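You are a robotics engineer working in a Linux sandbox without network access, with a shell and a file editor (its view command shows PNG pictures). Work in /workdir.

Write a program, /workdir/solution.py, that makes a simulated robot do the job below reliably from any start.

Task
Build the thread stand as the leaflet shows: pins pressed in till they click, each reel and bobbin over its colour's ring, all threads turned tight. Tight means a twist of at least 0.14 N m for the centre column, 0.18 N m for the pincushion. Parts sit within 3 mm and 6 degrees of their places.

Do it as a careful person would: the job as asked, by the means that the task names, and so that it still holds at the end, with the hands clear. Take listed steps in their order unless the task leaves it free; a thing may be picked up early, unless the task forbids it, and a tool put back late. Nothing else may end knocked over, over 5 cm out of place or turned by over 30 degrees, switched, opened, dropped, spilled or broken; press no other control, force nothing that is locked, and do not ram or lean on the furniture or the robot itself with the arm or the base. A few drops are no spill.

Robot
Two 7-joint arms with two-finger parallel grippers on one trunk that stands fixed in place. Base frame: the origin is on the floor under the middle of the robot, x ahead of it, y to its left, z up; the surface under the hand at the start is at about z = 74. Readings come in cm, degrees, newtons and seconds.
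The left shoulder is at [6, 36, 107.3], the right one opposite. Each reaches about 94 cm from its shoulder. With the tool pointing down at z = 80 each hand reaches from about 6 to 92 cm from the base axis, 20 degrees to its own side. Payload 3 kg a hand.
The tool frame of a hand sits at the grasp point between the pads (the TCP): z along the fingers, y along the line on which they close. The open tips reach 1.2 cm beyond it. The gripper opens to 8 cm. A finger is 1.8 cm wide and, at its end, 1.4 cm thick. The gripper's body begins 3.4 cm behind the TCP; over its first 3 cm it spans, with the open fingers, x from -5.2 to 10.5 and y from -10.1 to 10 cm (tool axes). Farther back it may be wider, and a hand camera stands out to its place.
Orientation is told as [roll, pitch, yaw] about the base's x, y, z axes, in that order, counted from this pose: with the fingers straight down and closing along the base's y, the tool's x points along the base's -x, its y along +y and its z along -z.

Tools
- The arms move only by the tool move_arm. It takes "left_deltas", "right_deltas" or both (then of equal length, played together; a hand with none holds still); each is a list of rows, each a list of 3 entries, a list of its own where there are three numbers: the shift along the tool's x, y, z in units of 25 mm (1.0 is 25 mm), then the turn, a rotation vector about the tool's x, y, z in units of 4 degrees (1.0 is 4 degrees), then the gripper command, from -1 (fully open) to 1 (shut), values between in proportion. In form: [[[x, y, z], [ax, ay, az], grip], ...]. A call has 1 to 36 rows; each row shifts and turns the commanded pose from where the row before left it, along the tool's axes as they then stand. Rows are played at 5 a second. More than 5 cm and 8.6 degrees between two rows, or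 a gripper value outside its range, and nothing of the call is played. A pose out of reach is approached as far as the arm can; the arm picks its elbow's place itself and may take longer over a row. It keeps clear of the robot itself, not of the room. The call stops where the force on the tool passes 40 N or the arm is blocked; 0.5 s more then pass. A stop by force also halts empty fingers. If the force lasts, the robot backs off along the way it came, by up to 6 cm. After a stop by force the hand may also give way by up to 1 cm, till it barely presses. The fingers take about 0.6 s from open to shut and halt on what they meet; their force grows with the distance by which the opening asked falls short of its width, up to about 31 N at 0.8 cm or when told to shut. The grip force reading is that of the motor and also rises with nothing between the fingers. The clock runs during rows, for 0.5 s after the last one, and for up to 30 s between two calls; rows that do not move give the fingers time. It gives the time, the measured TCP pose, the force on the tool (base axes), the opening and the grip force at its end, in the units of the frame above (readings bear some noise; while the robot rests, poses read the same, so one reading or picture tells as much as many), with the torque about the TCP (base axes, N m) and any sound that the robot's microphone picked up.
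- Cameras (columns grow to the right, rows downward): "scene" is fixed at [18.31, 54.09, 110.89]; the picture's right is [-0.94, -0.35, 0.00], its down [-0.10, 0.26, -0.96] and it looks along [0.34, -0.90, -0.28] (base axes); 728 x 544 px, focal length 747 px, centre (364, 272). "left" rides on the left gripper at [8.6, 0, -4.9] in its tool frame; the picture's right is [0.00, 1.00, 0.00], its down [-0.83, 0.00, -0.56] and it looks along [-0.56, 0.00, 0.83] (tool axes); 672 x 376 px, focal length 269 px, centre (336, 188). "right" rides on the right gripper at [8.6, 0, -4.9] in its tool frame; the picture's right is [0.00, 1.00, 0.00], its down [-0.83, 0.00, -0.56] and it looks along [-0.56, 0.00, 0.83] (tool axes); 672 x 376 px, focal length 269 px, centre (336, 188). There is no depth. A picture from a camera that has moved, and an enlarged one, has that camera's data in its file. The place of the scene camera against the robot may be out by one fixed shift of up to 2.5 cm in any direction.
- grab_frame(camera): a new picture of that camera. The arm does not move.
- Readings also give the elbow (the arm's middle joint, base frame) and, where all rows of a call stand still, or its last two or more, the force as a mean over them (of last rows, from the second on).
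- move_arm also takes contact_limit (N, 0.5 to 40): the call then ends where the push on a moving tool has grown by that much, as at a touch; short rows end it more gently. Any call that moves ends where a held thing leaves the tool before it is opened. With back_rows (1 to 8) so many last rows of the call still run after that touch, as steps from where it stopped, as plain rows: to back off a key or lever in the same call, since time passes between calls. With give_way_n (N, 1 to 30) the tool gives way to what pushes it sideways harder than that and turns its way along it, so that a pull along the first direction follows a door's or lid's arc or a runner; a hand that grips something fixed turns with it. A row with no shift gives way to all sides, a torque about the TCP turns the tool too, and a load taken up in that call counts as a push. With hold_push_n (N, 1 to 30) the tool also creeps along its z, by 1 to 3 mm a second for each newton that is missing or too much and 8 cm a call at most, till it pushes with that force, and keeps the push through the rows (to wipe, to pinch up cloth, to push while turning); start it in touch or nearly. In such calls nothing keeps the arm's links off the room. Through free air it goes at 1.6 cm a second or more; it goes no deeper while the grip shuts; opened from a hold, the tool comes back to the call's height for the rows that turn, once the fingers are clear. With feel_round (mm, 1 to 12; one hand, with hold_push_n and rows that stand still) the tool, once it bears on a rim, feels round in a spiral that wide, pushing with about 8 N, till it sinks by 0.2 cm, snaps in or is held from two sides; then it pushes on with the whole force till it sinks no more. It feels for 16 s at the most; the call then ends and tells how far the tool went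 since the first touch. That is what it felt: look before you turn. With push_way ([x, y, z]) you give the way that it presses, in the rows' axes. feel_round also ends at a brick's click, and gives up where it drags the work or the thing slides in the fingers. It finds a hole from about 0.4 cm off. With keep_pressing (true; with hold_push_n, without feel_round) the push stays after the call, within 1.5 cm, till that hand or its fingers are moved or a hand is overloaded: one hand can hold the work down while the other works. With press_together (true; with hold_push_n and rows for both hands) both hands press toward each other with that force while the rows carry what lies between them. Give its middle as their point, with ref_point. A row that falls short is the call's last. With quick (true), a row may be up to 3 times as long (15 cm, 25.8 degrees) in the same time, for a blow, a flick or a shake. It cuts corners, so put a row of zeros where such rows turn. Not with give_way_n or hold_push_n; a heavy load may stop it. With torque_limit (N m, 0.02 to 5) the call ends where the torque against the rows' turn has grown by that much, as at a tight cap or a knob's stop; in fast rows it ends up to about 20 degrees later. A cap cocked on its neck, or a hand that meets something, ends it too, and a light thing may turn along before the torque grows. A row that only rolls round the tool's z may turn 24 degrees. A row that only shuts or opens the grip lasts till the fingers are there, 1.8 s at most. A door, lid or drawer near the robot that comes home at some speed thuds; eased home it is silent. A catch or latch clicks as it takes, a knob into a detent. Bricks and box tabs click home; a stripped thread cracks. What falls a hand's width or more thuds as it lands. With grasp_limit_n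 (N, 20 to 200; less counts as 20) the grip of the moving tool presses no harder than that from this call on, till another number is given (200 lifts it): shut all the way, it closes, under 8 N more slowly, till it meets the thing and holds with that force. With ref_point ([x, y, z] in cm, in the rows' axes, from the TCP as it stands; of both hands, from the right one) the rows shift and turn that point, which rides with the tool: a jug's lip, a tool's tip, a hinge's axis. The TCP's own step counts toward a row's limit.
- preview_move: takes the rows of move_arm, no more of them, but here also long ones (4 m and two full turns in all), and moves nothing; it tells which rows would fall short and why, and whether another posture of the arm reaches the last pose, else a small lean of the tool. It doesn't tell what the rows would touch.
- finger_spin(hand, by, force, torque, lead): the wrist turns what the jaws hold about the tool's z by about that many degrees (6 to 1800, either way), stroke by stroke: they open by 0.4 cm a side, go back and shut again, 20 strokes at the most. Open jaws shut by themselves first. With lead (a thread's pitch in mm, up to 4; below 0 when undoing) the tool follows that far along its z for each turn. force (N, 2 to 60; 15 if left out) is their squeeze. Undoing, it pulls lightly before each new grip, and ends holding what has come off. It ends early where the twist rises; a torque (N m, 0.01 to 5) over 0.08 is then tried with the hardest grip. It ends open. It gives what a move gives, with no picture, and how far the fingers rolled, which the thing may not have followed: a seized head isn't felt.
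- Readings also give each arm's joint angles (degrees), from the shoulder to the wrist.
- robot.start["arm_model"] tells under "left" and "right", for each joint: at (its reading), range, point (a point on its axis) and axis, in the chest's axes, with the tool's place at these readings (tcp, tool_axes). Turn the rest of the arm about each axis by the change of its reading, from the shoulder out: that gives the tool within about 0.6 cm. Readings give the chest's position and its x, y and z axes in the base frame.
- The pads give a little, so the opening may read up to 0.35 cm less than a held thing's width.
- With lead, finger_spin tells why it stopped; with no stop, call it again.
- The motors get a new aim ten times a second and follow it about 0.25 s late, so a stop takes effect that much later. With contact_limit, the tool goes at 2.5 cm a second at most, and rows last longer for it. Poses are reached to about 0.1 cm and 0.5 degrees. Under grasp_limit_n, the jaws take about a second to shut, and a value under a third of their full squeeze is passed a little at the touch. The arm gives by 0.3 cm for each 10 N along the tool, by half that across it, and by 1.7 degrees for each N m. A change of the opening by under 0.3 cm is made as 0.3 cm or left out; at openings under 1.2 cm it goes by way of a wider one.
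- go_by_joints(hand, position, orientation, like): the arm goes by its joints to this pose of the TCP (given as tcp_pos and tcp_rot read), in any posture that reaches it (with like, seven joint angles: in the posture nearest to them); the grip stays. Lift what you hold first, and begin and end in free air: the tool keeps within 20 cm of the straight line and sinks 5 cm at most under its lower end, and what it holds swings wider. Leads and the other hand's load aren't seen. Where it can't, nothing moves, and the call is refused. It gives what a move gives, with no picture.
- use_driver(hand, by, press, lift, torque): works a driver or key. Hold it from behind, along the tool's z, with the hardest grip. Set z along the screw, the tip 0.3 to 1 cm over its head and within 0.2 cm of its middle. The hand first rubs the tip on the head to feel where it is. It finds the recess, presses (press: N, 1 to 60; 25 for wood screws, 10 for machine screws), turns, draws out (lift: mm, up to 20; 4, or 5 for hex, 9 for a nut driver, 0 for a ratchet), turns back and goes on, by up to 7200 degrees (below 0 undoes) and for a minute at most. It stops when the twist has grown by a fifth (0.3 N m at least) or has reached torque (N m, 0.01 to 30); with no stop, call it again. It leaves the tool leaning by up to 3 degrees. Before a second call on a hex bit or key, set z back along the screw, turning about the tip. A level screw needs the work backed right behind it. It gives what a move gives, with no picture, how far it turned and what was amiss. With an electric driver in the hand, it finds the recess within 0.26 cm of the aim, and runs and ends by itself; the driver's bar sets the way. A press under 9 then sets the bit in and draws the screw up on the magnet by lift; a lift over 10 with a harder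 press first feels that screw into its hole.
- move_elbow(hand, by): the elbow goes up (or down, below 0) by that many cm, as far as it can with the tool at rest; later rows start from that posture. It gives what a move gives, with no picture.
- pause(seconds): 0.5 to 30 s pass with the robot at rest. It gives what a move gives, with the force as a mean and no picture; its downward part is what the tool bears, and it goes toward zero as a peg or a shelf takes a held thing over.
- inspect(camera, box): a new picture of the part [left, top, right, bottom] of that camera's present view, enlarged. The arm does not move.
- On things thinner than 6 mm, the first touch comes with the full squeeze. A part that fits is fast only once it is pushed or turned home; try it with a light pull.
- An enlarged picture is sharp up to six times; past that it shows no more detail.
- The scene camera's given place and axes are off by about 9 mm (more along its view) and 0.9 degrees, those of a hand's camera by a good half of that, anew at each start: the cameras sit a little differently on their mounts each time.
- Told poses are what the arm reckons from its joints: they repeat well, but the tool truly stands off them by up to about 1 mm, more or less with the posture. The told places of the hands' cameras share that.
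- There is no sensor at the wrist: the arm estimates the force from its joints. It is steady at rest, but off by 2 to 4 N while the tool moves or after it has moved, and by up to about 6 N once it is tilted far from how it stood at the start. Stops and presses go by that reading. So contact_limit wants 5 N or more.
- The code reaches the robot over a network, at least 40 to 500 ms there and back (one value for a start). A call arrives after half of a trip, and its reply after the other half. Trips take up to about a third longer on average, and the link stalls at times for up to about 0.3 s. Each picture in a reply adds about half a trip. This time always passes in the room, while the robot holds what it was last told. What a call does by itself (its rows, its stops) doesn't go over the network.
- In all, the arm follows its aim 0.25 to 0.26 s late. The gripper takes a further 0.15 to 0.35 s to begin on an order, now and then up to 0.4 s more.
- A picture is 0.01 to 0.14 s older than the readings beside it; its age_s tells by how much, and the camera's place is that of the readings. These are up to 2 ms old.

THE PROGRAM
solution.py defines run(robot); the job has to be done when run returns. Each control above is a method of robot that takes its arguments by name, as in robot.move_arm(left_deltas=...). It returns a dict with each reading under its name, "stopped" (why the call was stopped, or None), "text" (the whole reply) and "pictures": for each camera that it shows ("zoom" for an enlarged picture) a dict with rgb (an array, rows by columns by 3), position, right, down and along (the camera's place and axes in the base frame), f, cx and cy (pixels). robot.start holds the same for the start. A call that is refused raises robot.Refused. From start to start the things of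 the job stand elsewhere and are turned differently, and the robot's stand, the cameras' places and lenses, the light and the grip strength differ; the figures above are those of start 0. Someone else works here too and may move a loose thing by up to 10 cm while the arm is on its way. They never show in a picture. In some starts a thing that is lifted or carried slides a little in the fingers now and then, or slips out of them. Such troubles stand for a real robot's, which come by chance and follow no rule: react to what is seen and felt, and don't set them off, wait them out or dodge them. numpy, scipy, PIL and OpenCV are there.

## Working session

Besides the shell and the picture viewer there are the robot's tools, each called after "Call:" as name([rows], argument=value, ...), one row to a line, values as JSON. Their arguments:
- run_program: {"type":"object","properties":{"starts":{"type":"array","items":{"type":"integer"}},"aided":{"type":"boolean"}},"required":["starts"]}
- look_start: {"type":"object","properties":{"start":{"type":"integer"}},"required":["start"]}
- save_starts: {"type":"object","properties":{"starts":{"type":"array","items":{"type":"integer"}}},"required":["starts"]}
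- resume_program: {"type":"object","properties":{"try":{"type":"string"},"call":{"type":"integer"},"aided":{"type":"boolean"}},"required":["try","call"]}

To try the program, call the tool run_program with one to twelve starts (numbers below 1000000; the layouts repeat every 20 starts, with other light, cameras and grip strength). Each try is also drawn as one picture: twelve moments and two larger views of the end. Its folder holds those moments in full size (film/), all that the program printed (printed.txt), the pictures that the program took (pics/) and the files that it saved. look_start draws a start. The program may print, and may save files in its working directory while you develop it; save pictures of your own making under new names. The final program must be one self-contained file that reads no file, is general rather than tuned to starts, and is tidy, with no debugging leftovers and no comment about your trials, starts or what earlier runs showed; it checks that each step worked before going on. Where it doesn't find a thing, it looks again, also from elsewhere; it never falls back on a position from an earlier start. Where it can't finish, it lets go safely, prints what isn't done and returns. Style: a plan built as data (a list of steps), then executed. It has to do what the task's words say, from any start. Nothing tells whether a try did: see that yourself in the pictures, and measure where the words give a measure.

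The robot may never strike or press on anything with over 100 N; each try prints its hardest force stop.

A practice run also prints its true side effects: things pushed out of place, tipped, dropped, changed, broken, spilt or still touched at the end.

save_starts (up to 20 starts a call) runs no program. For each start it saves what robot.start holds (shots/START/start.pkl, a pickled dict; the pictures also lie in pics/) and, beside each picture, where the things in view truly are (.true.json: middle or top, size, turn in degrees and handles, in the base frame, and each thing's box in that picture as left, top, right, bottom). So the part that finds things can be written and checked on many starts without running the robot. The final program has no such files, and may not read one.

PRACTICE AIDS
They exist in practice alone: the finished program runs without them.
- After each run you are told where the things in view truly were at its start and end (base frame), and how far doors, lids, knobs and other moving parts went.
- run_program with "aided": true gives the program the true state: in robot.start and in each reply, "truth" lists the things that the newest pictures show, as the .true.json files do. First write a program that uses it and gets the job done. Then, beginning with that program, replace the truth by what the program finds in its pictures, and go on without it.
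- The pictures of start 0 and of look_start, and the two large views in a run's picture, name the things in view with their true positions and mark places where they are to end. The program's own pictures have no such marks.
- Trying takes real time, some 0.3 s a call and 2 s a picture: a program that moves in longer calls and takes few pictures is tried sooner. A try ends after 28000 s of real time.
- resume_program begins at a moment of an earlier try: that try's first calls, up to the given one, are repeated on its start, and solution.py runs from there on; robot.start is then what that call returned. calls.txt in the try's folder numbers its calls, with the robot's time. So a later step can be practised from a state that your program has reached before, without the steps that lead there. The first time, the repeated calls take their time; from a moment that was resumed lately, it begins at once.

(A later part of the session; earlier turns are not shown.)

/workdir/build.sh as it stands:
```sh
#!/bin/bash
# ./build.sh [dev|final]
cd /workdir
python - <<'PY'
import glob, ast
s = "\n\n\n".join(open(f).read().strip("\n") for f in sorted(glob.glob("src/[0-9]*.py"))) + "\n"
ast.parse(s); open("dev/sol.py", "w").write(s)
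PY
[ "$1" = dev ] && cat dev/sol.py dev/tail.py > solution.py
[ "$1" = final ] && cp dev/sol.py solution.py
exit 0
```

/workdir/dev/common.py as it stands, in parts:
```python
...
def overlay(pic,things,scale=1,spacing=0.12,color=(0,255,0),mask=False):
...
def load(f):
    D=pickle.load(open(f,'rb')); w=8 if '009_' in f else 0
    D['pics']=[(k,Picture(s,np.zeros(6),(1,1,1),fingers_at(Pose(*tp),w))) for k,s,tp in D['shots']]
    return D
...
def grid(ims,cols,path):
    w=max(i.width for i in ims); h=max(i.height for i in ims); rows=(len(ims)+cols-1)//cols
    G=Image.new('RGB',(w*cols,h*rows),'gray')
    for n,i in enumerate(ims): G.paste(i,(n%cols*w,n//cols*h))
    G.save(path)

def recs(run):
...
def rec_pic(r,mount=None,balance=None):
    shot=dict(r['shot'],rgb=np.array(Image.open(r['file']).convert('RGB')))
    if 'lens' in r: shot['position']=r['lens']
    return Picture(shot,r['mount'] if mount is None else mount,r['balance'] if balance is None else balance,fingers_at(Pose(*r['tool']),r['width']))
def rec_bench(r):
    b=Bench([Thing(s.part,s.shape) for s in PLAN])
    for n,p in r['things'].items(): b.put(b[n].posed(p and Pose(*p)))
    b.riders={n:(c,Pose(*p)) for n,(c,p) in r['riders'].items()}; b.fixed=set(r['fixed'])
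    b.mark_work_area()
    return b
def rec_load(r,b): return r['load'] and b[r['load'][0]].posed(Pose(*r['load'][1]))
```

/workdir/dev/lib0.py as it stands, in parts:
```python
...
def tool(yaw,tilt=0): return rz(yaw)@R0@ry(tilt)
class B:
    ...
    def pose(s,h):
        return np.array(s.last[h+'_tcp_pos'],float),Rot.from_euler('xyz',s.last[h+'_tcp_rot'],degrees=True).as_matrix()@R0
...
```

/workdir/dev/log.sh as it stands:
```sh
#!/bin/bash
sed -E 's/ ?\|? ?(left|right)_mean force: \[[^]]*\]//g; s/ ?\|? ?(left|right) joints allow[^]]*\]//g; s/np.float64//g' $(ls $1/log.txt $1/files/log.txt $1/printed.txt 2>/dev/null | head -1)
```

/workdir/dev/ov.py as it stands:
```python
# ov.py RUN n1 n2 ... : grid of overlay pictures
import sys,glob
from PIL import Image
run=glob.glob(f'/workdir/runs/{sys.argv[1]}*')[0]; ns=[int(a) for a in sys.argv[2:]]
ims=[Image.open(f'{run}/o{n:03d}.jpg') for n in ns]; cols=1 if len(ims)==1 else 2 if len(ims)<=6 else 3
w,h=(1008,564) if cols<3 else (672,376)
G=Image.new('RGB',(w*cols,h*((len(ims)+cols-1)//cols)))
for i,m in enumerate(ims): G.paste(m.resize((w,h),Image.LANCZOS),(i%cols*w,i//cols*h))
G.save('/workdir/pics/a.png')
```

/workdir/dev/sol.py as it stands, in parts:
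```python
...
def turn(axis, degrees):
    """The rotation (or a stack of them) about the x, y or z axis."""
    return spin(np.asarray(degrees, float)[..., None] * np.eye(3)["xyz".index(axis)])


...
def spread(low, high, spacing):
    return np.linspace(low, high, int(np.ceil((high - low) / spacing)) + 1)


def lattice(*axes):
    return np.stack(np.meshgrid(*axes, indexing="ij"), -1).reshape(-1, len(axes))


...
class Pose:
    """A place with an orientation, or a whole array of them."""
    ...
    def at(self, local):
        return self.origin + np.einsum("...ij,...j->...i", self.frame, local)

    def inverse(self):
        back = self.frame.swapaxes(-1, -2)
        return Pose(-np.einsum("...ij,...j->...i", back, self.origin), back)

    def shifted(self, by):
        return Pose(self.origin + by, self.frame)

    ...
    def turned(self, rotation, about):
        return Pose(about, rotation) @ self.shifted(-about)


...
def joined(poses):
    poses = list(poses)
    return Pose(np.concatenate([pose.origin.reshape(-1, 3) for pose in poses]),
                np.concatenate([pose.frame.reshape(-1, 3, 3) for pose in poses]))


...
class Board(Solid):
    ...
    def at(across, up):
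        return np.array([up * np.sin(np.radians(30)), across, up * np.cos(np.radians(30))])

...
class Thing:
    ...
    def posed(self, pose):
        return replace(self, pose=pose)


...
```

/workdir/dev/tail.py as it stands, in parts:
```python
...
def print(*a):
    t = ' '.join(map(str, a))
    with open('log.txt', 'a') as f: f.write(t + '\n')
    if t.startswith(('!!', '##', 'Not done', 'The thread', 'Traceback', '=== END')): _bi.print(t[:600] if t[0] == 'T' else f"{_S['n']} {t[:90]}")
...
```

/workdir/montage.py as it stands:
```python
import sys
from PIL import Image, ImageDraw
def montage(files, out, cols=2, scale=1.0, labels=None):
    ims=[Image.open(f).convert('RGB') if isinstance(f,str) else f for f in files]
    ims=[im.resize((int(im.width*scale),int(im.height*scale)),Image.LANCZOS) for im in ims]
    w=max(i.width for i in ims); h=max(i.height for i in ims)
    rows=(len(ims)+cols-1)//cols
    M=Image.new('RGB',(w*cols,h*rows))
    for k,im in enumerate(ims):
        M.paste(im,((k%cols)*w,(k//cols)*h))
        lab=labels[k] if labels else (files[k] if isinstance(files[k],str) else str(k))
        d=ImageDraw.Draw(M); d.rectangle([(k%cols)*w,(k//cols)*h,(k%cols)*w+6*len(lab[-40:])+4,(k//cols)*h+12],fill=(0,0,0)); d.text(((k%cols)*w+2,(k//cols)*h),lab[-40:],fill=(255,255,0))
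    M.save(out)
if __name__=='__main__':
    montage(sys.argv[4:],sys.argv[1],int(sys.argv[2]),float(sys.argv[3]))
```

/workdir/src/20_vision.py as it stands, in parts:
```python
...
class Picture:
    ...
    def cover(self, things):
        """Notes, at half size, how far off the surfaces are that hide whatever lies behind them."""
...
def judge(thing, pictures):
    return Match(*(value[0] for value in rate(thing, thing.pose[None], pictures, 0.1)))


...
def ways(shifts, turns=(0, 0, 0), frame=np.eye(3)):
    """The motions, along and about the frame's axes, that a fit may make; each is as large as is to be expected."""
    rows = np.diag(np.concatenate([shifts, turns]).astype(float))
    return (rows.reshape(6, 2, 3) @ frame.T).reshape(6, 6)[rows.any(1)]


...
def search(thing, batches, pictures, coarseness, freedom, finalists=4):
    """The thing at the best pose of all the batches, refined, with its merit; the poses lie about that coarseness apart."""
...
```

```bash
cd /workdir; dev/log.sh runs/031_start79 | sed -n '/=== pin for the red/,$p' | sed -E 's/ J\[[^]]*\]//; s/ t[0-9]+ / /' | cut -c1-200 | head -150
```

```text
=== pin for the red ring call 121 wall 480
   next_move pin for the red ring right cost 2.0 yaw 80 tilt 0 roll 0 direct 
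  122 r move_a17  [49.31 8.46 84.42] [0.3 -0.1 79.8] F[-2 -2 -0] w1.80 
  123 r move_a10  [49.28 8.37 100.03] [0.3 -0.1 79.8] F[0 -0 0] w1.80 
  124 r go_by_ {'position': [39.479777863717935, -1.6334506145389298, 107.3], 'orientation': [0, 0, 45.756938924054936], 'like': [45.756938924054936, -11.51924486799006, -0.0, 131.2982223264908, 1.225
  125 r move_a16  [49.52 8.41 85.15] [0.0 0.6 80.1] F[-1 -2 0] w1.80 
  126 picture pick/new
   refit pin for the red ring True [49.51 8.53 74.60] ax[0.00 -0.00 1.00] [0.76 1.00 1.00] 
  127 r move_a3  [49.52 8.41 85.14] [0.0 0.6 80.1] F[-1 -2 0] w1.80 
  128 r move_a9 {'contact_limit': 10} [49.56 8.41 81.29] [0.0 0.6 80.1] F[-0 -1 1] w1.80 
  129 r move_a5  [49.50 8.51 81.24] [0.0 0.6 80.1] F[-1 -1 0] w1.80 
  130 r move_a3  [49.52 8.51 81.16] [0.0 0.6 80.1] F[-1 -1 0] w0.50 
   pick pin for the red ring held [-0.09 -0.00 6.56] ax[0.01 -0.00 -1.00] (8s)
  131 r move_a18  [42.44 -15.45 84.13] [0.1 0.8 80.2] F[-1 -1 -1] w0.40 
  132 picture line_up/engage
   measure_load SLID [-0.58 0.07 5.65] ax[0.01 -0.00 -1.00] [0.36 1.00 0.64] 
   track_stand True [45.99 -21.50 74.02] -90.0 [0.39 0.28] [0.34 0.31] [0.53 0.57] 
  133 r move_a4  [41.69 -15.83 84.22] [0.1 0.8 80.2] F[0 -1 0] w0.40 
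  134 r move_a20 {'contact_limit': 7} [41.72 -15.84 84.09] [0.1 0.8 80.2] F[-0 -0 -0] w0.40 stopped in row 3 (right hand): touch
  135 r move_a5  [41.72 -15.86 85.27] [0.1 0.8 80.2] F[-1 -1 -2] w0.40 
  136 r move_a6  [42.49 -16.03 83.75] [0.0 0.8 80.0] F[-0 -10 18] w0.40 
  137 picture line_up/engage
   measure_load [-0.58 0.07 5.65] ax[0.01 -0.00 -1.00] [0.17 1.00 0.67] 
   track_stand True [46.00 -21.51 74.02] -90.0 [0.39 0.28] [0.35 0.28] [0.66 0.58] [0.32 0.37] 
  138 r move_a6  [42.30 -15.78 81.94] [-0.3 0.4 79.8] F[0 -6 10] w0.47 
  139 r move_a6  [42.26 -15.65 81.92] [-0.1 0.5 80.0] F[0 -0 1] w0.47 
  140 r move_a6  [42.29 -15.79 82.18] [-0.1 0.5 80.0] F[0 -1 1] w0.47 
  141 r move_a5  [42.36 -15.88 82.25] [-0.1 0.5 80.0] F[0 -0 0] w0.47 
  142 r move_a9 {'contact_limit': 7} [42.36 -15.91 81.87] [0.0 0.5 80.0] F[-1 -1 2] w0.47 stopped in row 4 (right hand): touch
   lower False above 0.99 lead 1.00 gap 0.00 foot [-0.06 0.00] load [-0.58 0.07 5.65] 
  143 r move_a5  [42.35 -15.88 83.07] [-0.1 0.5 80.0] F[1 1 -2] w0.47 
  144 picture line_up/engage
   measure_load [-0.58 0.07 5.65] ax[0.01 -0.00 -1.00] [0.02 1.00 0.69] 
   track_stand True [45.97 -21.49 74.02] -90.0 [0.39 0.28] [0.32 0.24] [0.57 0.49] [0.46 0.53] 
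  145 r move_a5  [42.30 -15.70 82.31] [-0.1 0.5 80.0] F[0 -1 -0] w0.47 
  146 r move_a5  [42.28 -15.78 82.27] [-0.1 0.5 80.0] F[1 -0 0] w0.47 
  147 r move_a9 {'contact_limit': 7} [42.29 -15.82 82.16] [-0.1 0.5 80.0] F[0 -0 0] w0.47 stopped in row 3 (right hand): touch
   lower False above 1.28 lead 1.00 gap 0.00 foot [-0.00 0.05] load [-0.58 0.07 5.65] 
  148 r move_a6  [42.39 -15.60 82.27] [-0.1 0.5 80.0] F[0 -1 0] w0.47 
  149 r move_a5  [42.38 -15.62 82.36] [-0.1 0.5 80.0] F[-1 -0 0] w0.47 
  150 r move_a5  [42.38 -15.71 82.24] [-0.1 0.5 80.0] F[0 -0 1] w0.47 
  151 r move_a9 {'contact_limit': 7} [42.34 -15.71 82.16] [-0.1 0.5 80.0] F[1 -0 1] w0.47 stopped in row 3 (right hand): touch
   lower False above 1.28 lead 1.00 gap 0.00 foot [0.12 0.02] load [-0.58 0.07 5.65] 
  152 r move_a6  [42.21 -16.04 82.30] [0.2 1.0 80.0] F[-0 0 1] w0.47 
  153 r move_a5  [42.34 -15.95 82.28] [0.2 1.0 80.0] F[-0 -0 1] w0.47 
  154 r move_a5  [42.22 -15.98 82.27] [0.2 1.0 80.0] F[0 -1 1] w0.47 
  155 r move_a5  [42.25 -15.97 82.34] [0.2 1.0 80.0] F[-0 -1 0] w0.47 
  156 r move_a10 {'contact_limit': 7} [42.32 -15.98 82.15] [0.2 1.0 80.0] F[-1 0 0] w0.47 stopped in row 4 (right hand): touch
   lower False above 1.27 lead 1.00 gap 0.00 foot [-0.20 0.02] load [-0.58 0.07 5.65] 
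  157 r move_a6  [42.47 -15.87 82.31] [-0.1 0.6 80.0] F[-0 -0 -0] w0.47 
  158 r move_a10 {'contact_limit': 7} [42.46 -15.87 82.09] [0.0 0.5 80.0] F[-1 -1 0] w0.47 stopped in row 4 (right hand): touch
   lower False above 1.21 lead 1.00 gap 0.00 foot [-0.02 -0.12] load [-0.58 0.07 5.65] 
  159 r move_a6  [42.18 -15.89 82.28] [-0.1 0.6 80.0] F[-1 0 0] w0.47 
  160 r move_a9 {'contact_limit': 7} [42.20 -15.86 82.06] [-0.1 0.6 80.0] F[-0 -0 0] w0.47 stopped in row 3 (right hand): touch
   lower False above 1.18 lead 1.00 gap 0.00 foot [-0.06 0.13] load [-0.58 0.07 5.65] 
  161 r move_a6  [42.43 -15.63 82.31] [0.0 0.6 80.0] F[-0 -1 -0] w0.47 
  162 r move_a5  [42.54 -15.62 82.26] [-0.1 0.6 80.0] F[-1 -0 -0] w0.47 
  163 r move_a5  [42.51 -15.61 82.31] [-0.1 0.5 80.0] F[1 -1 -1] w0.47 
  164 r move_a5  [42.43 -15.61 82.30] [-0.1 0.6 80.0] F[0 -1 0] w0.47 
  165 r move_a10 {'contact_limit': 7} [42.45 -15.66 81.99] [0.0 0.6 80.0] F[-1 -1 -1] w0.47 stopped in row 5 (right hand): touch
   lower False above 1.11 lead 1.00 gap 0.00 foot [0.18 -0.07] load [-0.58 0.07 5.65] 
  166 r move_a5  [42.45 -15.67 83.23] [-0.1 0.5 80.0] F[0 -0 -1] w0.47 
  167 picture line_up/engage
   measure_load [-0.80 0.07 5.81] ax[0.01 -0.00 -1.00] [0.01 1.00 0.69] 
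   track_stand True [45.97 -21.49 74.02] -90.0 [0.41 0.29] [0.52 0.48] [0.50 0.53] 
  168 r move_a3  [42.30 -16.01 83.31] [0.0 0.6 80.0] F[1 -0 -1] w0.47 
  169 picture line_up/engage
   measure_load [-0.80 0.07 5.81] ax[0.01 -0.00 -1.00] [0.01 1.00 0.66] 
   track_stand True [46.00 -21.49 74.02] -90.0 [0.38 0.27] [0.59 0.51] [0.36 0.42] 
  170 r move_a5  [42.39 -16.10 82.44] [0.0 0.6 80.0] F[0 0 1] w0.47 
  171 r move_a10 {'contact_limit': 7} [42.35 -16.16 81.93] [0.0 0.6 80.1] F[-0 -1 -0] w0.47 stopped in row 6 (right hand): touch
   lower False above 0.89 lead 1.00 gap 0.00 foot [-0.13 -0.03] load [-0.80 0.07 5.81] 
  172 r move_a6  [42.49 -16.01 82.43] [0.0 0.6 80.0] F[0 0 0] w0.47 
  173 r move_a5  [42.38 -16.07 82.44] [0.0 0.6 80.0] F[1 -0 0] w0.47 
  174 r move_a5  [42.41 -16.02 82.46] [0.0 0.6 80.0] F[-0 -0 0] w0.47 
  175 r move_a10 {'contact_limit': 7} [42.43 -16.04 81.91] [0.0 0.6 80.0] F[0 1 0] w0.47 stopped in row 6 (right hand): touch
   lower False above 0.87 lead 1.00 gap 0.00 foot [0.01 -0.09] load [-0.80 0.07 5.81] 
  176 r move_a6  [42.24 -16.04 82.46] [0.0 0.6 80.0] F[-1 -0 0] w0.47 
  177 r move_a5  [42.16 -16.08 82.40] [0.0 0.6 80.0] F[-1 -1 -0] w0.47 
  178 r move_a9 {'contact_limit': 7} [42.14 -16.16 81.83] [0.0 0.3 80.1] F[-1 -2 -0] w0.47 stopped in row 6 (right hand): touch
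  179 r move_a6 {'contact_limit': 13} [42.15 -16.18 81.70] [-0.1 0.3 80.1] F[-1 -1 -1] w0.47 stopped in row 4 (right hand): touch
   lower False above 0.66 lead 1.00 gap 0.00 foot [-0.15 0.16] load [-0.80 0.07 5.81] (3s)
  180 r move_a7  [42.26 -16.25 82.42] [0.2 0.8 80.1] F[-0 0 0] w0.47 
  181 r move_a9 {'contact_limit': 7} [42.27 -16.27 81.62] [0.2 0.7 80.1] F[-1 -1 0] w0.47 stopped in row 6 (right hand): touch
   lower True above 0.58 lead 1.00 gap 0.00 foot [-0.26 0.05] load [-0.80 0.07 5.81] 
  182 r move_a3  [42.28 -16.27 81.62] [0.2 0.7 80.1] F[-0 -0 -0] w1.76 
=== pin for the red ring call 182 wall 575
  183 r move_a21  [42.40 -15.25 86.41] [0.2 0.2 159.9] F[-0 -1 -1] w1.76 
  184 picture pick/new
   refit pin for the red ring False [42.40 -15.29 75.80] ax[0.00 -0.00 1.00] [-0.12 1.00 1.00] 
!! not in the expected place: pin for the red ring
=== pin for the red ring call 184 wall 578
  185 r move_a7  [42.42 -15.23 95.84] [0.2 0.2 159.9] F[0 -1 -1] w1.76 
  186 r move_a3  [42.43 -15.23 95.83] [0.2 0.2 159.9] F[0 -1 -1] w0.00 
  187 r move_a29  [42.42 -15.16 91.43] [-0.3 20.0 -5.3] F[0 -1 0] w0.00 
  188 picture look_at/looks_round
  189 r move_a16  [42.38 -15.14 91.48] [-0.1 20.2 64.8] F[-1 -0 -1] w0.00 
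  190 picture look_at/looks_round
  191 r move_a16  [44.27 -17.41 91.24] [-0.2 10.0 129.6] F[-2 0 0] w0.00 
  192 picture look_at/looks_round
   seek pin for the red ring True [42.90 -12.88 77.09] ax[-0.15 -0.98 -0.10] [0.50 0.83 2.73] (13s)
  193 r move_a15  [42.85 -14.58 86.39] [-0.3 20.1 73.2] F[0 -2 1] w0.00 
  194 picture look_at/looks_round
  195 r move_a19  [42.57 -16.67 86.59] [0.0 9.9 -16.6] F[-1 -2 -0] w0.00 
  196 picture look_at/looks_round
   refit pin for the red ring True [42.89 -12.92 77.09] ax[-0.15 -0.98 -0.10] [0.67 0.62 2.00] 
   next_move PINCH pin for the red ring left cost 15.0 yaw 171 tilt 30 roll 5 RELAY [59.33 -14.70 74.89] ax[-0.17 0.98 -0.10] (15s)
  197 r move_a26  [44.00 -59.26 120.13] [-0.1 0.0 -0.1] F[0 -1 -0] w0.00 
  198 l move_a36  [41.89 -13.86 82.40] [-6.3 29.9 168.2] F[-1 0 2] w1.26 
  199 picture pick/new
   refit pin for the red ring True [42.85 -12.90 77.09] ax[-0.16 -0.98 -0.10] [0.71 0.89 1.00] 
!! the pin for the red ring lies otherwise than the grip was planned for
=== pin for the red ring call 199 wall 638
   next_move PINCH pin for the red ring left cost 14.9 yaw 171 tilt 30 roll 5 RELAY [59.33 -14.70 74.89] ax[-0.17 0.98 -0.10] (18s)
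  200 l move_a8  [41.89 -13.86 82.41] [-6.3 29.9 167.7] F[-1 0 2] w1.26 
  201 picture pick/new
   refit pin for the red ring True [42.87 -12.91 77.09] ax[-0.16 -0.98 -0.10] [0.68 0.90 1.00] 
!! the pin for the red ring lies otherwise than the grip was planned for
=== pin for the red ring call 201 wall 662
   next_move PINCH pin for the red ring left cost 14.9 yaw 171 tilt 30 roll 5 RELAY [59.33 -14.70 74.89] ax[-0.17 0.98 -0.10] (16s)
  202 l move_a8  [41.89 -13.85 82.40] [-6.3 29.9 167.7] F[-1 0 2] w1.26 
  203 picture pick/new
   refit pin for the red ring True [42.87 -12.90 77.09] ax[-0.16 -0.98 -0.10] [0.70 0.91 1.00] 
!! the pin for the red ring lies otherwise than the grip was planned for
=== pin for the red ring call 203 wall 686
   next_move PINCH pin for the red ring left cost 14.9 yaw 171 tilt 30 roll 5 RELAY [59.33 -14.70 74.89] ax[-0.17 0.98 -0.10] (16s)
  204 l move_a8  [41.89 -13.86 82.40] [-6.3 29.9 167.7] F[-0 0 2] w1.26 
  205 picture pick/new
   refit pin for the red ring True [42.88 -12.91 77.09] ax[-0.16 -0.98 -0.10] [0.69 0.92 1.00] 
!! the pin for the red ring lies otherwise than the grip was planned for
=== pin for the red ring call 205 wall 708
   next_move PINCH pin for the red ring left cost 14.9 yaw 171 tilt 30 roll 5 RELAY [59.33 -14.70 74.89] ax[-0.17 0.98 -0.10] (19s)
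  206 l move_a8  [41.89 -13.86 82.40] [-6.3 29.9 167.7] F[-1 0 2] w1.26 
  207 picture pick/new
   refit pin for the red ring True [42.87 -12.91 77.09] ax[-0.16 -0.98 -0.10] [0.70 0.89 1.00] 
!! the pin for the red ring lies otherwise than the grip was planned for
=== pin for the red ring call 207 wall 735
   next_move PINCH pin for the red ring left cost 14.9 yaw 171 tilt 30 roll 5 RELAY [59.33 -14.70 74.89] ax[-0.17 0.98 -0.10] (22s)
  208 l move_a8  [41.89 -13.86 82.40] [-6.3 29.9 167.7] F[-1 0 2] w1.26 
  209 picture pick/new
   refit pin for the red ring True [42.88 -12.91 77.09] ax[-0.16 -0.98 -0.10] [0.69 0.91 1.00] 
!! the pin for the red ring lies otherwise than the grip was planned for
=== pin for the red ring call 209 wall 764
   next_move PINCH pin for the red ring left cost 14.9 yaw 171 tilt 30 roll 5 RELAY [59.33 -14.70 74.89] ax[-0.17 0.98 -0.10] (19s)
  210 l move_a8  [41.89 -13.86 82.40] [-6.3 29.9 167.7] F[-1 0 2] w1.26 
  211 picture pick/new
   refit pin for the red ring True [42.88 -12.91 77.09] ax[-0.16 -0.98 -0.10] [0.69 0.89 1.00] 
!! the pin for the red ring lies otherwise than the grip was planned for
=== pin for the red ring call 211 wall 790
   next_move PINCH pin for the red ring left cost 14.9 yaw 171 tilt 30 roll 5 RELAY [59.33 -14.70 74.89] ax[-0.17 0.98 -0.10] (17s)
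```

```bash
cd /workdir; python dev/ov.py 031_start79 132 137 144 150 2>&1 | tail -1; ls runs/031_start79/o1*.jpg | tr '\n' ' '
```

```text
FileNotFoundError: [Errno 2] No such file or directory: '/workdir/runs/031_start79/o150.jpg'
runs/031_start79/o110.jpg runs/031_start79/o116.jpg runs/031_start79/o126.jpg runs/031_start79/o132.jpg runs/031_start79/o137.jpg runs/031_start79/o144.jpg runs/031_start79/o167.jpg runs/031_start79/o169.jpg runs/031_start79/o184.jpg runs/031_start79/o188.jpg runs/031_start79/o190.jpg runs/031_start79/o192.jpg runs/031_start79/o194.jpg runs/031_start79/o196.jpg runs/031_start79/o199.jpg 
```

```bash
cd /workdir; python dev/ov.py 031_start79 132 137 144 199
```

```text
(no output)
```

View /workdir/pics/a.png

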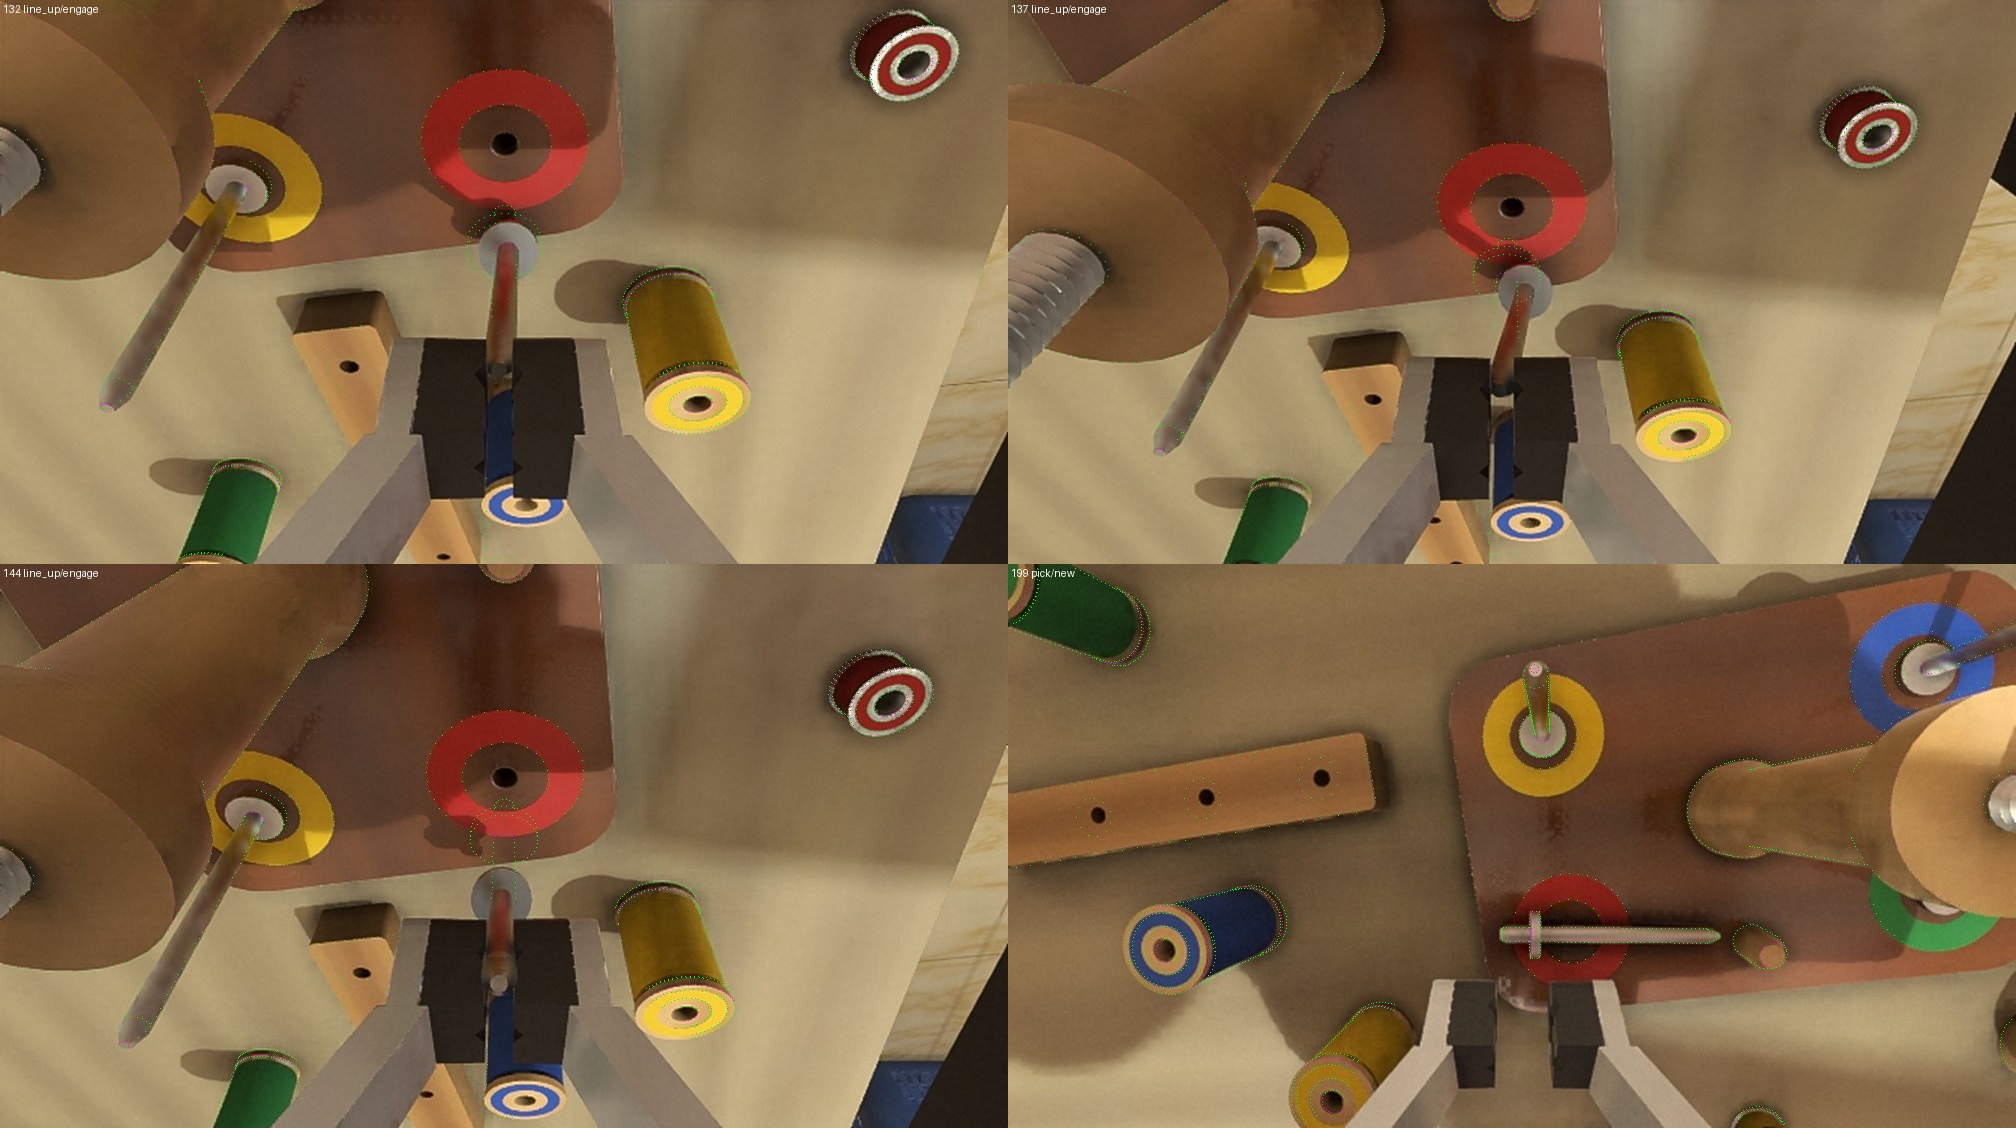

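```bash
cd /workdir; ./build.sh; cat > dev/t60.py <<'E'
from common import *
np.set_printoptions(precision=2,suppress=True)
R=recs('031_start79'); ims=[]
for n in (132,137,144,167):
    r=R[n]; p=rec_pic(r); b=rec_bench(r); load=rec_load(r,b); tool=Pose(*r['tool'])
    held=load.posed(tool@load.pose); b.cover([p],held)
    P0=Pose((0,0,6.6),load.pose.frame)
    loc=joined(P0.turned(turn('y',a),np.zeros(3)).shifted(lattice(spread(-0.9,0.9,0.15),[0],spread(-1.5,2.4,0.15))) for a in np.arange(-40,41,2.))
    t=time.time()
    f,s=search(held,[tool@loc],[p],0.15,ways((0.2,0.1,0.2),(3,3,0),tool.frame),4)
    l=tool.inverse()@f.pose
    print(n,s,l.origin,l.axis,'tip',l.at((0,0,7.6)),judge(f,[p]),time.time()-t)
    ims.append(overlay(p,[f],1.5))
grid(ims,2,'/workdir/pics/a.png')
E
cd dev; python t60.py; cd ..; grep -h "SLID" runs/0[123]*/log.txt | cut -c1-100 | sort | uniq | head -70
```

```text
132 0.7860525548679141 [-3.37  0.17  7.6 ] [ 0.53 -0.02 -0.85] tip [0.62 0.03 1.14] Match(edges=np.float64(0.819011641515829), colour=np.float64(0.9425106956845238), shown=np.float64(0.8329466357308581)) 1.0143959522247314
137 0.36222656617770677 [-2.05  0.52  6.13] [ 0.27 -0.04 -0.96] tip [-0.03  0.23 -1.19] Match(edges=np.float64(0.36222656617770677), colour=np.float64(1.0), shown=np.float64(0.6658823529411764)) 0.9094448089599609
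144 0.5108006288283887 [-4.11  0.01  5.87] [ 0.68  0.   -0.73] tip [1.07 0.02 0.31] Match(edges=np.float64(0.5108818464184353), colour=np.float64(0.9997728924418605), shown=np.float64(0.5368171021377672)) 0.8598067760467529
167 0.7638040574280215 [-5.16  0.04  6.94] [ 0.71 -0.   -0.71] tip [0.21 0.02 1.56] Match(edges=np.float64(0.763927221549273), colour=np.float64(0.9997696786556604), shown=np.float64(0.6781326781326783)) 0.7720344066619873
   measure_load SLID [-0.03 4.37 1.73] ax[0.00 -0.00 -1.00] [0.51 0.81 0.73] 
   measure_load SLID [-0.37 4.52 2.15] ax[-0.01 0.00 -1.00] [0.54 0.96 0.69] 
   measure_load SLID [-0.58 0.07 5.65] ax[0.01 -0.00 -1.00] [0.36 1.00 0.64] 
   measure_load SLID [-3.01 -0.08 2.98] ax[0.91 0.01 -0.42] [0.43 1.00 0.43] 
   measure_load SLID [-3.03 -0.08 2.98] ax[0.91 0.01 -0.42] [0.42 1.00 0.43] 
   measure_load SLID [-3.07 -0.08 2.94] ax[0.91 0.01 -0.42] [0.41 1.00 0.43] 
   measure_load SLID [-3.07 -0.08 3.01] ax[0.91 0.01 -0.42] [0.41 1.00 0.43] 
   measure_load SLID [-3.09 -0.07 2.95] ax[0.91 0.01 -0.42] [0.40 1.00 0.43] 
   measure_load SLID [-3.09 -0.08 2.94] ax[0.91 0.01 -0.42] [0.40 1.00 0.43] 
   measure_load SLID [-3.13 -0.07 3.07] ax[0.91 0.01 -0.42] [0.41 1.00 0.41] 
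   measure_load SLID [-3.14 -0.08 2.98] ax[0.91 0.01 -0.42] [0.40 1.00 0.43] 
   measure_load SLID [-5.46 0.02 3.43] ax[0.90 0.00 -0.43] [0.71 1.00 1.00] 
   measure_load SLID [0.24 4.58 2.21] ax[0.00 -0.00 -1.00] [0.65 0.96 0.64] 
   measure_load SLID [0.28 4.58 2.22] ax[-0.01 0.00 -1.00] [0.73 0.60 0.83] 
```

View /workdir/pics/a.png

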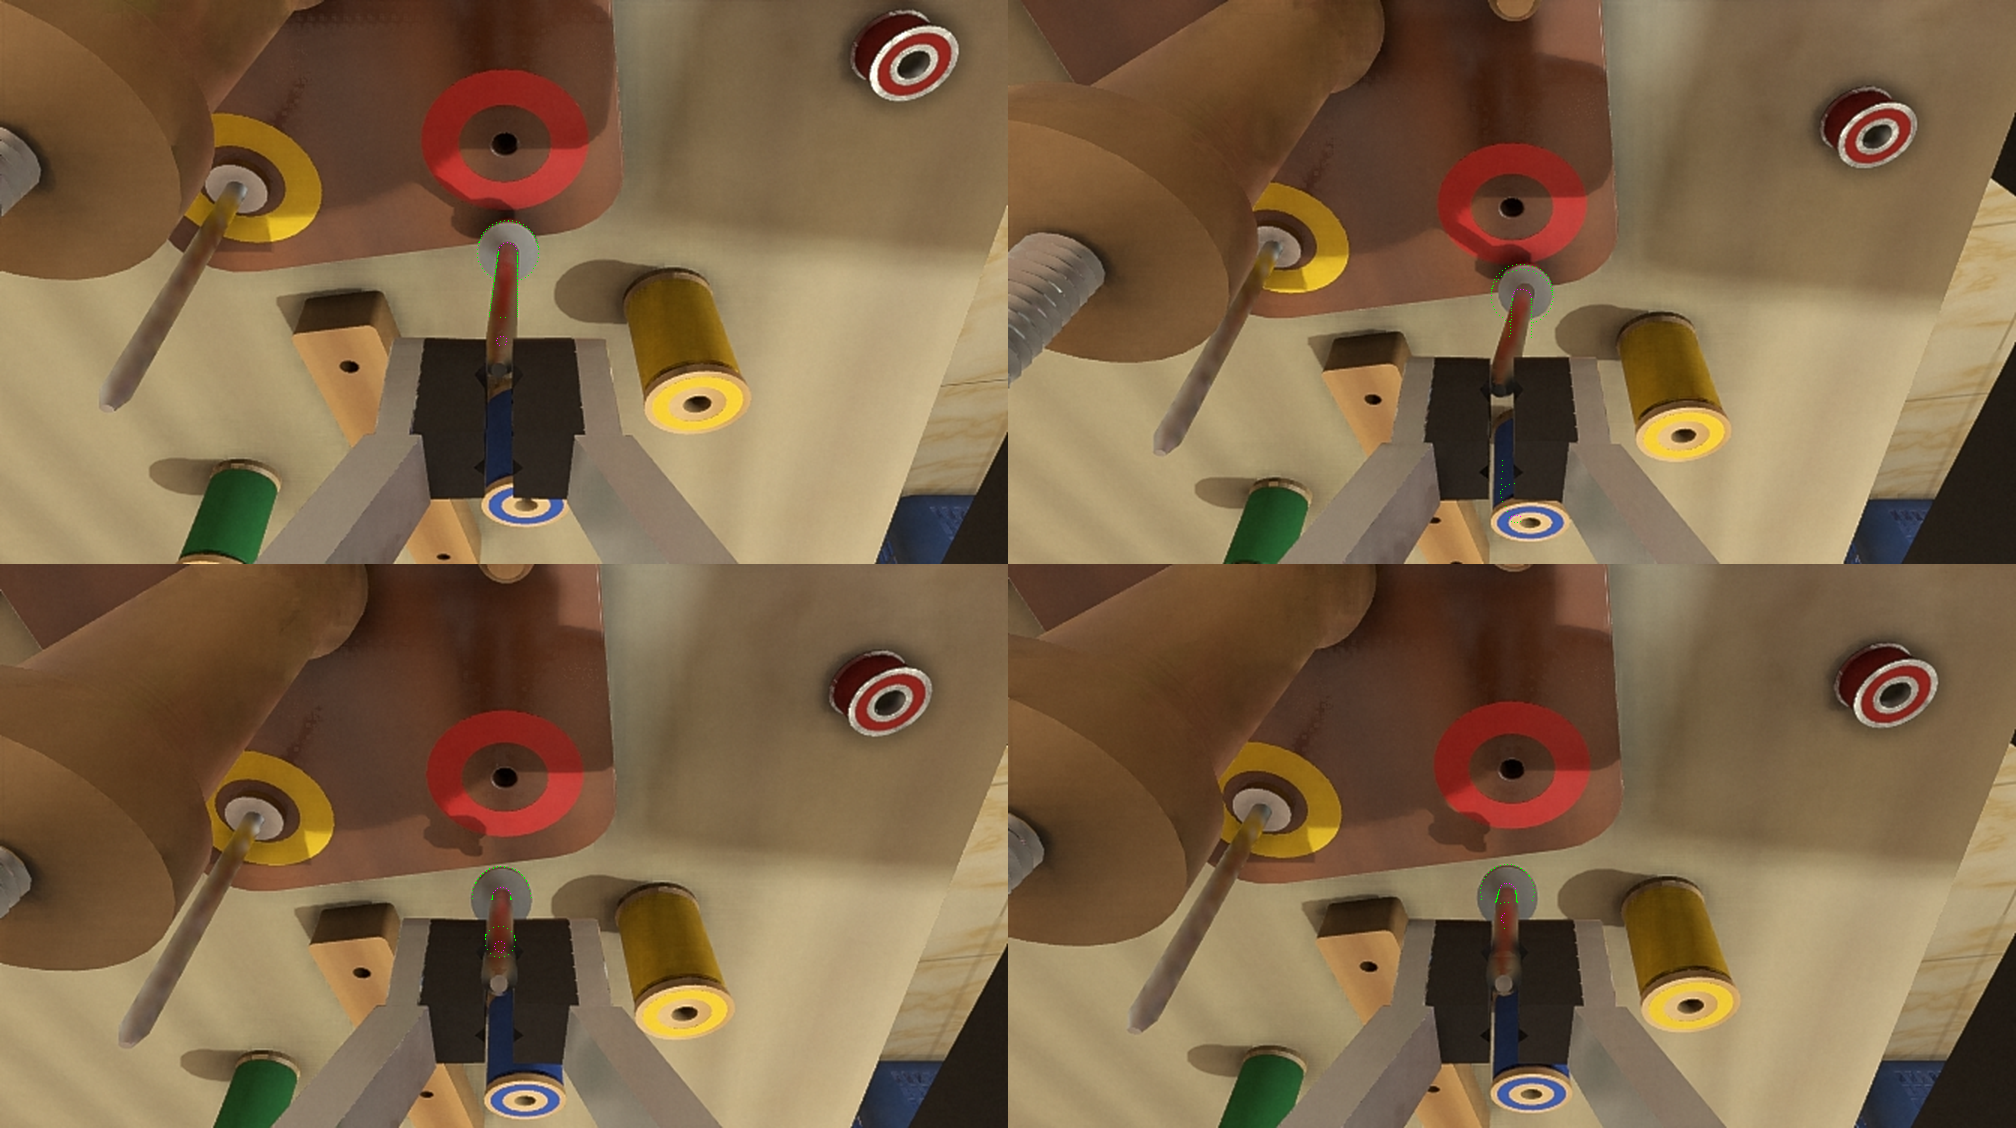

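```bash
cd /workdir; cat > dev/t61.py <<'E'
import re,glob,numpy as np
rows=[]
for f in sorted(glob.glob('/workdir/runs/0[123]*/log.txt')):
    held=None; w0=None; first=False
    for l in open(f):
        m=re.search(r' w(\d+\.\d+) J',l)
        if m: w=float(m.group(1))
        m=re.search(r'pick (.*) held \[([^\]]*)\] ax\[([^\]]*)\]',l)
        if m: name=m.group(1); held=np.array(m.group(2).split(),float); ax=np.array(m.group(3).split(),float); w0=w; first=True
        m=re.search(r'measure_load (SLID )?\[([^\]]*)\] ax\[[^\]]*\] \[([^\]]*)\]',l)
        if m and first:
            first=False; o=np.array(m.group(2).split(),float); j=np.array(m.group(3).split(),float)
            rows.append((f.split('/')[-2],name,o-held,j,w-w0,ax))
import collections
by=collections.defaultdict(list)
for r in rows: by[r[1].split()[-1] if 'pin for' not in r[1] else 'pin'].append(r)
np.set_printoptions(precision=2,suppress=True)
for k,v in by.items():
    J=np.array([r[3] for r in v]); D=np.array([r[2] for r in v])
    print(k,len(v),'edges pct',np.percentile(J[:,0],[0,5,25,50,75]),'shown',np.percentile(J[:,2],[0,25,50,100]),'sd',D.std(0))
    for r in v:
        if np.abs(r[2]).max()>0.22 or abs(r[4])>0.06 or r[3][0]<0.3 and r[3][2]>0.5: print('    ',r[0],r[2],r[3],round(r[4],2),r[5])
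E
python dev/t61.py; grep -h "slipped" runs/0[123]*/log.txt | sort | uniq -c; grep -c "left the tool" runs/0[123]*/log.txt | grep -v ":0"
```

```text
column 31 edges pct [0.46 0.49 0.59 0.74 0.78] shown [0.44 0.48 0.82 1.  ] sd [0.11 0.03 0.08]
     024_start54 [-0.29  0.    0.28] [0.56 1.   0.44] 0.0 [-0.71 -0.   -0.71]
     025_start59 [-0.56  0.02  0.37] [0.71 1.   1.  ] 0.0 [ 0.9   0.   -0.43]
pin 61 edges pct [0.23 0.55 0.63 0.66 0.69] shown [0.37 0.77 0.8  0.84] sd [0.07 0.02 0.12]
     031_start79 [-0.49  0.07 -0.91] [0.36 1.   0.64] -0.1 [ 0.01 -0.   -1.  ]
reel 52 edges pct [0.57 0.8  0.83 0.86 0.88] shown [0.77 0.9  0.91 1.  ] sd [0.05 0.03 0.02]
     025_start59 [0.23 0.01 0.1 ] [0.85 1.   0.93] -0.08 [ 0.37 -0.   -0.93]
bobbin 57 edges pct [0.82 0.87 0.89 0.92 0.93] shown [0.63 0.77 0.79 0.9 ] sd [0.06 0.02 0.01]
thimble 16 edges pct [0.28 0.44 0.58 0.68 0.74] shown [0.4  0.49 0.53 0.8 ] sd [0.05 0.02 0.03]
     025_start59 [0. 0. 0.] [0.28 0.97 0.47] -0.1 [ 0.7  -0.   -0.71]
dish 12 edges pct [0.46 0.5  0.57 0.71 0.77] shown [0.58 0.71 0.76 0.83] sd [0.23 0.1  0.04]
     025_start56 [-0.23  0.13  0.  ] [0.58 0.83 0.76] 0.0 [ 0. -0. -1.]
     025_start57 [-0.34 -0.09  0.  ] [0.75 0.96 0.72] 0.0 [-0.  0. -1.]
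     025_start58 [-0.25 -0.05  0.  ] [0.81 0.95 0.74] 0.0 [-0.  0. -1.]
     025_start61 [ 0.32 -0.02  0.09] [0.73 0.6  0.83] 0.0 [-0.01  0.   -1.  ]
     031_start63 [ 0.27 -0.02  0.1 ] [0.65 0.96 0.64] 0.0 [ 0. -0. -1.]
     031_start64 [-0.44 -0.08  0.09] [0.54 0.96 0.69] 0.0 [-0.01  0.   -1.  ]
pincushion 12 edges pct [0.74 0.76 0.79 0.81 0.83] shown [0.68 0.75 0.79 0.94] sd [0.03 0.02 0.  ]
      2 !! the button dish slipped out of the fingers
      6 !! the centre column slipped out of the fingers
      2 !! the pin for the blue ring slipped out of the fingers
      1 !! the pin for the red ring slipped out of the fingers
      2 !! the pin for the yellow ring slipped out of the fingers
      1 !! the pincushion slipped out of the fingers
      2 !! the red bobbin slipped out of the fingers
      3 !! the red reel slipped out of the fingers
      1 !! the thimble slipped out of the fingers
      1 !! the yellow reel slipped out of the fingers
runs/025_start59/log.txt:1
runs/025_start60/log.txt:3
runs/031_start66/log.txt:1
```

```bash
cd /workdir; dev/log.sh runs/031_start66 | grep -n "passed\|40 N\|stopped in row" | grep -v ": touch" | head; n=$(dev/log.sh runs/031_start66 | grep -n "stopped in row" | grep -v ": touch" | grep -v "left the" | head -1 | cut -d: -f1); dev/log.sh runs/031_start66 | sed -n "$((n-12)),$((n+12))p" | cut -c1-220
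```

```text
79:   52 t189 r move_a27  [54.61 -37.82 82.31] [0.1 2.1 114.9] F[-1 1 2] w0.00 J[-1 17 -1 140 -5 22 -113] stopped in row 12 (right hand): the held thing left the tool
372:  249 t825 r move_a5  [81.79 6.16 75.67] [0.2 32.0 -170.0] F[-2 -1 2] w3.29 J[23 83 15 40 -43 31 -137] stopped in row 5 (right hand): the force on the tool passed its limit at 40 N (the readings are from after the stop)
  241 t804 r move_a6  [63.76 -28.96 85.84] [0.0 -0.1 -25.3] F[-0 -0 0] w3.29 J[17 24 -10 120 7 36 28] 
  242 picture leave/rest
   track_stand True [60.77 -22.55 74.05] -95.1 [0.10 0.22] [0.83 0.68] 
=== yellow bobbin call 242 wall 703
   next_move yellow bobbin right cost 5.8 yaw -170 tilt 32 roll 0 direct 
  243 t814 r move_a36  [81.81 6.29 84.46] [0.2 32.0 -169.9] F[-1 1 1] w3.29 J[21 69 16 54 -44 33 -135] 
  244 t817 r move_a7  [81.83 6.29 79.67] [0.2 32.1 -170.0] F[0 -0 1] w3.29 J[22 76 15 48 -44 31 -135] 
  245 picture pick/new
   refit yellow bobbin True [81.83 6.17 74.00] ax[0.00 0.00 1.00] [0.78 0.99 1.00] 
  246 t819 r move_a3  [81.69 6.26 79.68] [0.2 32.1 -170.0] F[-0 1 1] w3.29 J[22 75 15 49 -44 31 -135] 
  247 t822 r move_a9 {'contact_limit': 10} [81.67 6.25 75.83] [0.2 32.1 -170.0] F[0 -0 2] w3.29 J[23 82 15 41 -43 31 -136] 
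  248 t823 r move_a5  [81.84 6.26 75.71] [0.2 32.1 -170.0] F[-1 -0 1] w3.29 J[23 83 15 40 -43 31 -137] 
  249 t825 r move_a5  [81.79 6.16 75.67] [0.2 32.0 -170.0] F[-2 -1 2] w3.29 J[23 83 15 40 -43 31 -137] stopped in row 5 (right hand): the force on the tool passed its limit at 40 N (the readings are from after the stop)
  250 t827 r move_a3  [81.79 6.17 75.66] [0.2 32.1 -170.0] F[-1 -1 0] w1.85 J[23 83 15 40 -43 31 -137] 
   pick yellow bobbin held [-0.85 0.00 1.43] ax[0.53 0.00 -0.85] (11s)
  251 t832 r move_a22  [64.93 -16.74 85.68] [0.2 32.1 95.0] F[2 -0 -1] w1.85 J[31 35 -6 101 -31 60 -50] 
  252 picture line_up/engage
   measure_load [-0.71 0.01 1.52] ax[0.53 0.00 -0.85] [0.82 0.96 0.75] 
   track_stand True [60.90 -22.66 74.05] -95.1 [0.59 0.72] [0.85 0.78] 
  253 t836 r move_a5  [65.08 -16.65 84.92] [0.1 32.1 95.0] F[0 1 0] w1.85 J[31 36 -6 101 -31 59 -50] 
  254 t838 r move_a5  [64.99 -16.63 84.91] [0.1 32.1 95.0] F[0 1 0] w1.85 J[31 36 -6 101 -31 59 -50] 
  255 t840 r move_a5  [65.05 -16.58 84.88] [0.1 32.1 95.0] F[-0 2 1] w1.85 J[31 36 -6 101 -31 59 -50] 
  256 t843 r move_a14 {'contact_limit': 7} [65.07 -16.59 82.61] [0.1 32.1 94.9] F[1 -0 5] w1.85 J[31 39 -6 100 -31 58 -49] 
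   lower True above 0.20 lead 2.10 gap 0.10 foot [0.00 -0.04] load [-0.71 0.01 1.52] (5s)
  257 t845 r move_a3  [65.07 -16.61 82.52] [0.1 32.1 94.9] F[0 -1 0] w3.25 J[31 39 -6 100 -31 57 -48] 
```

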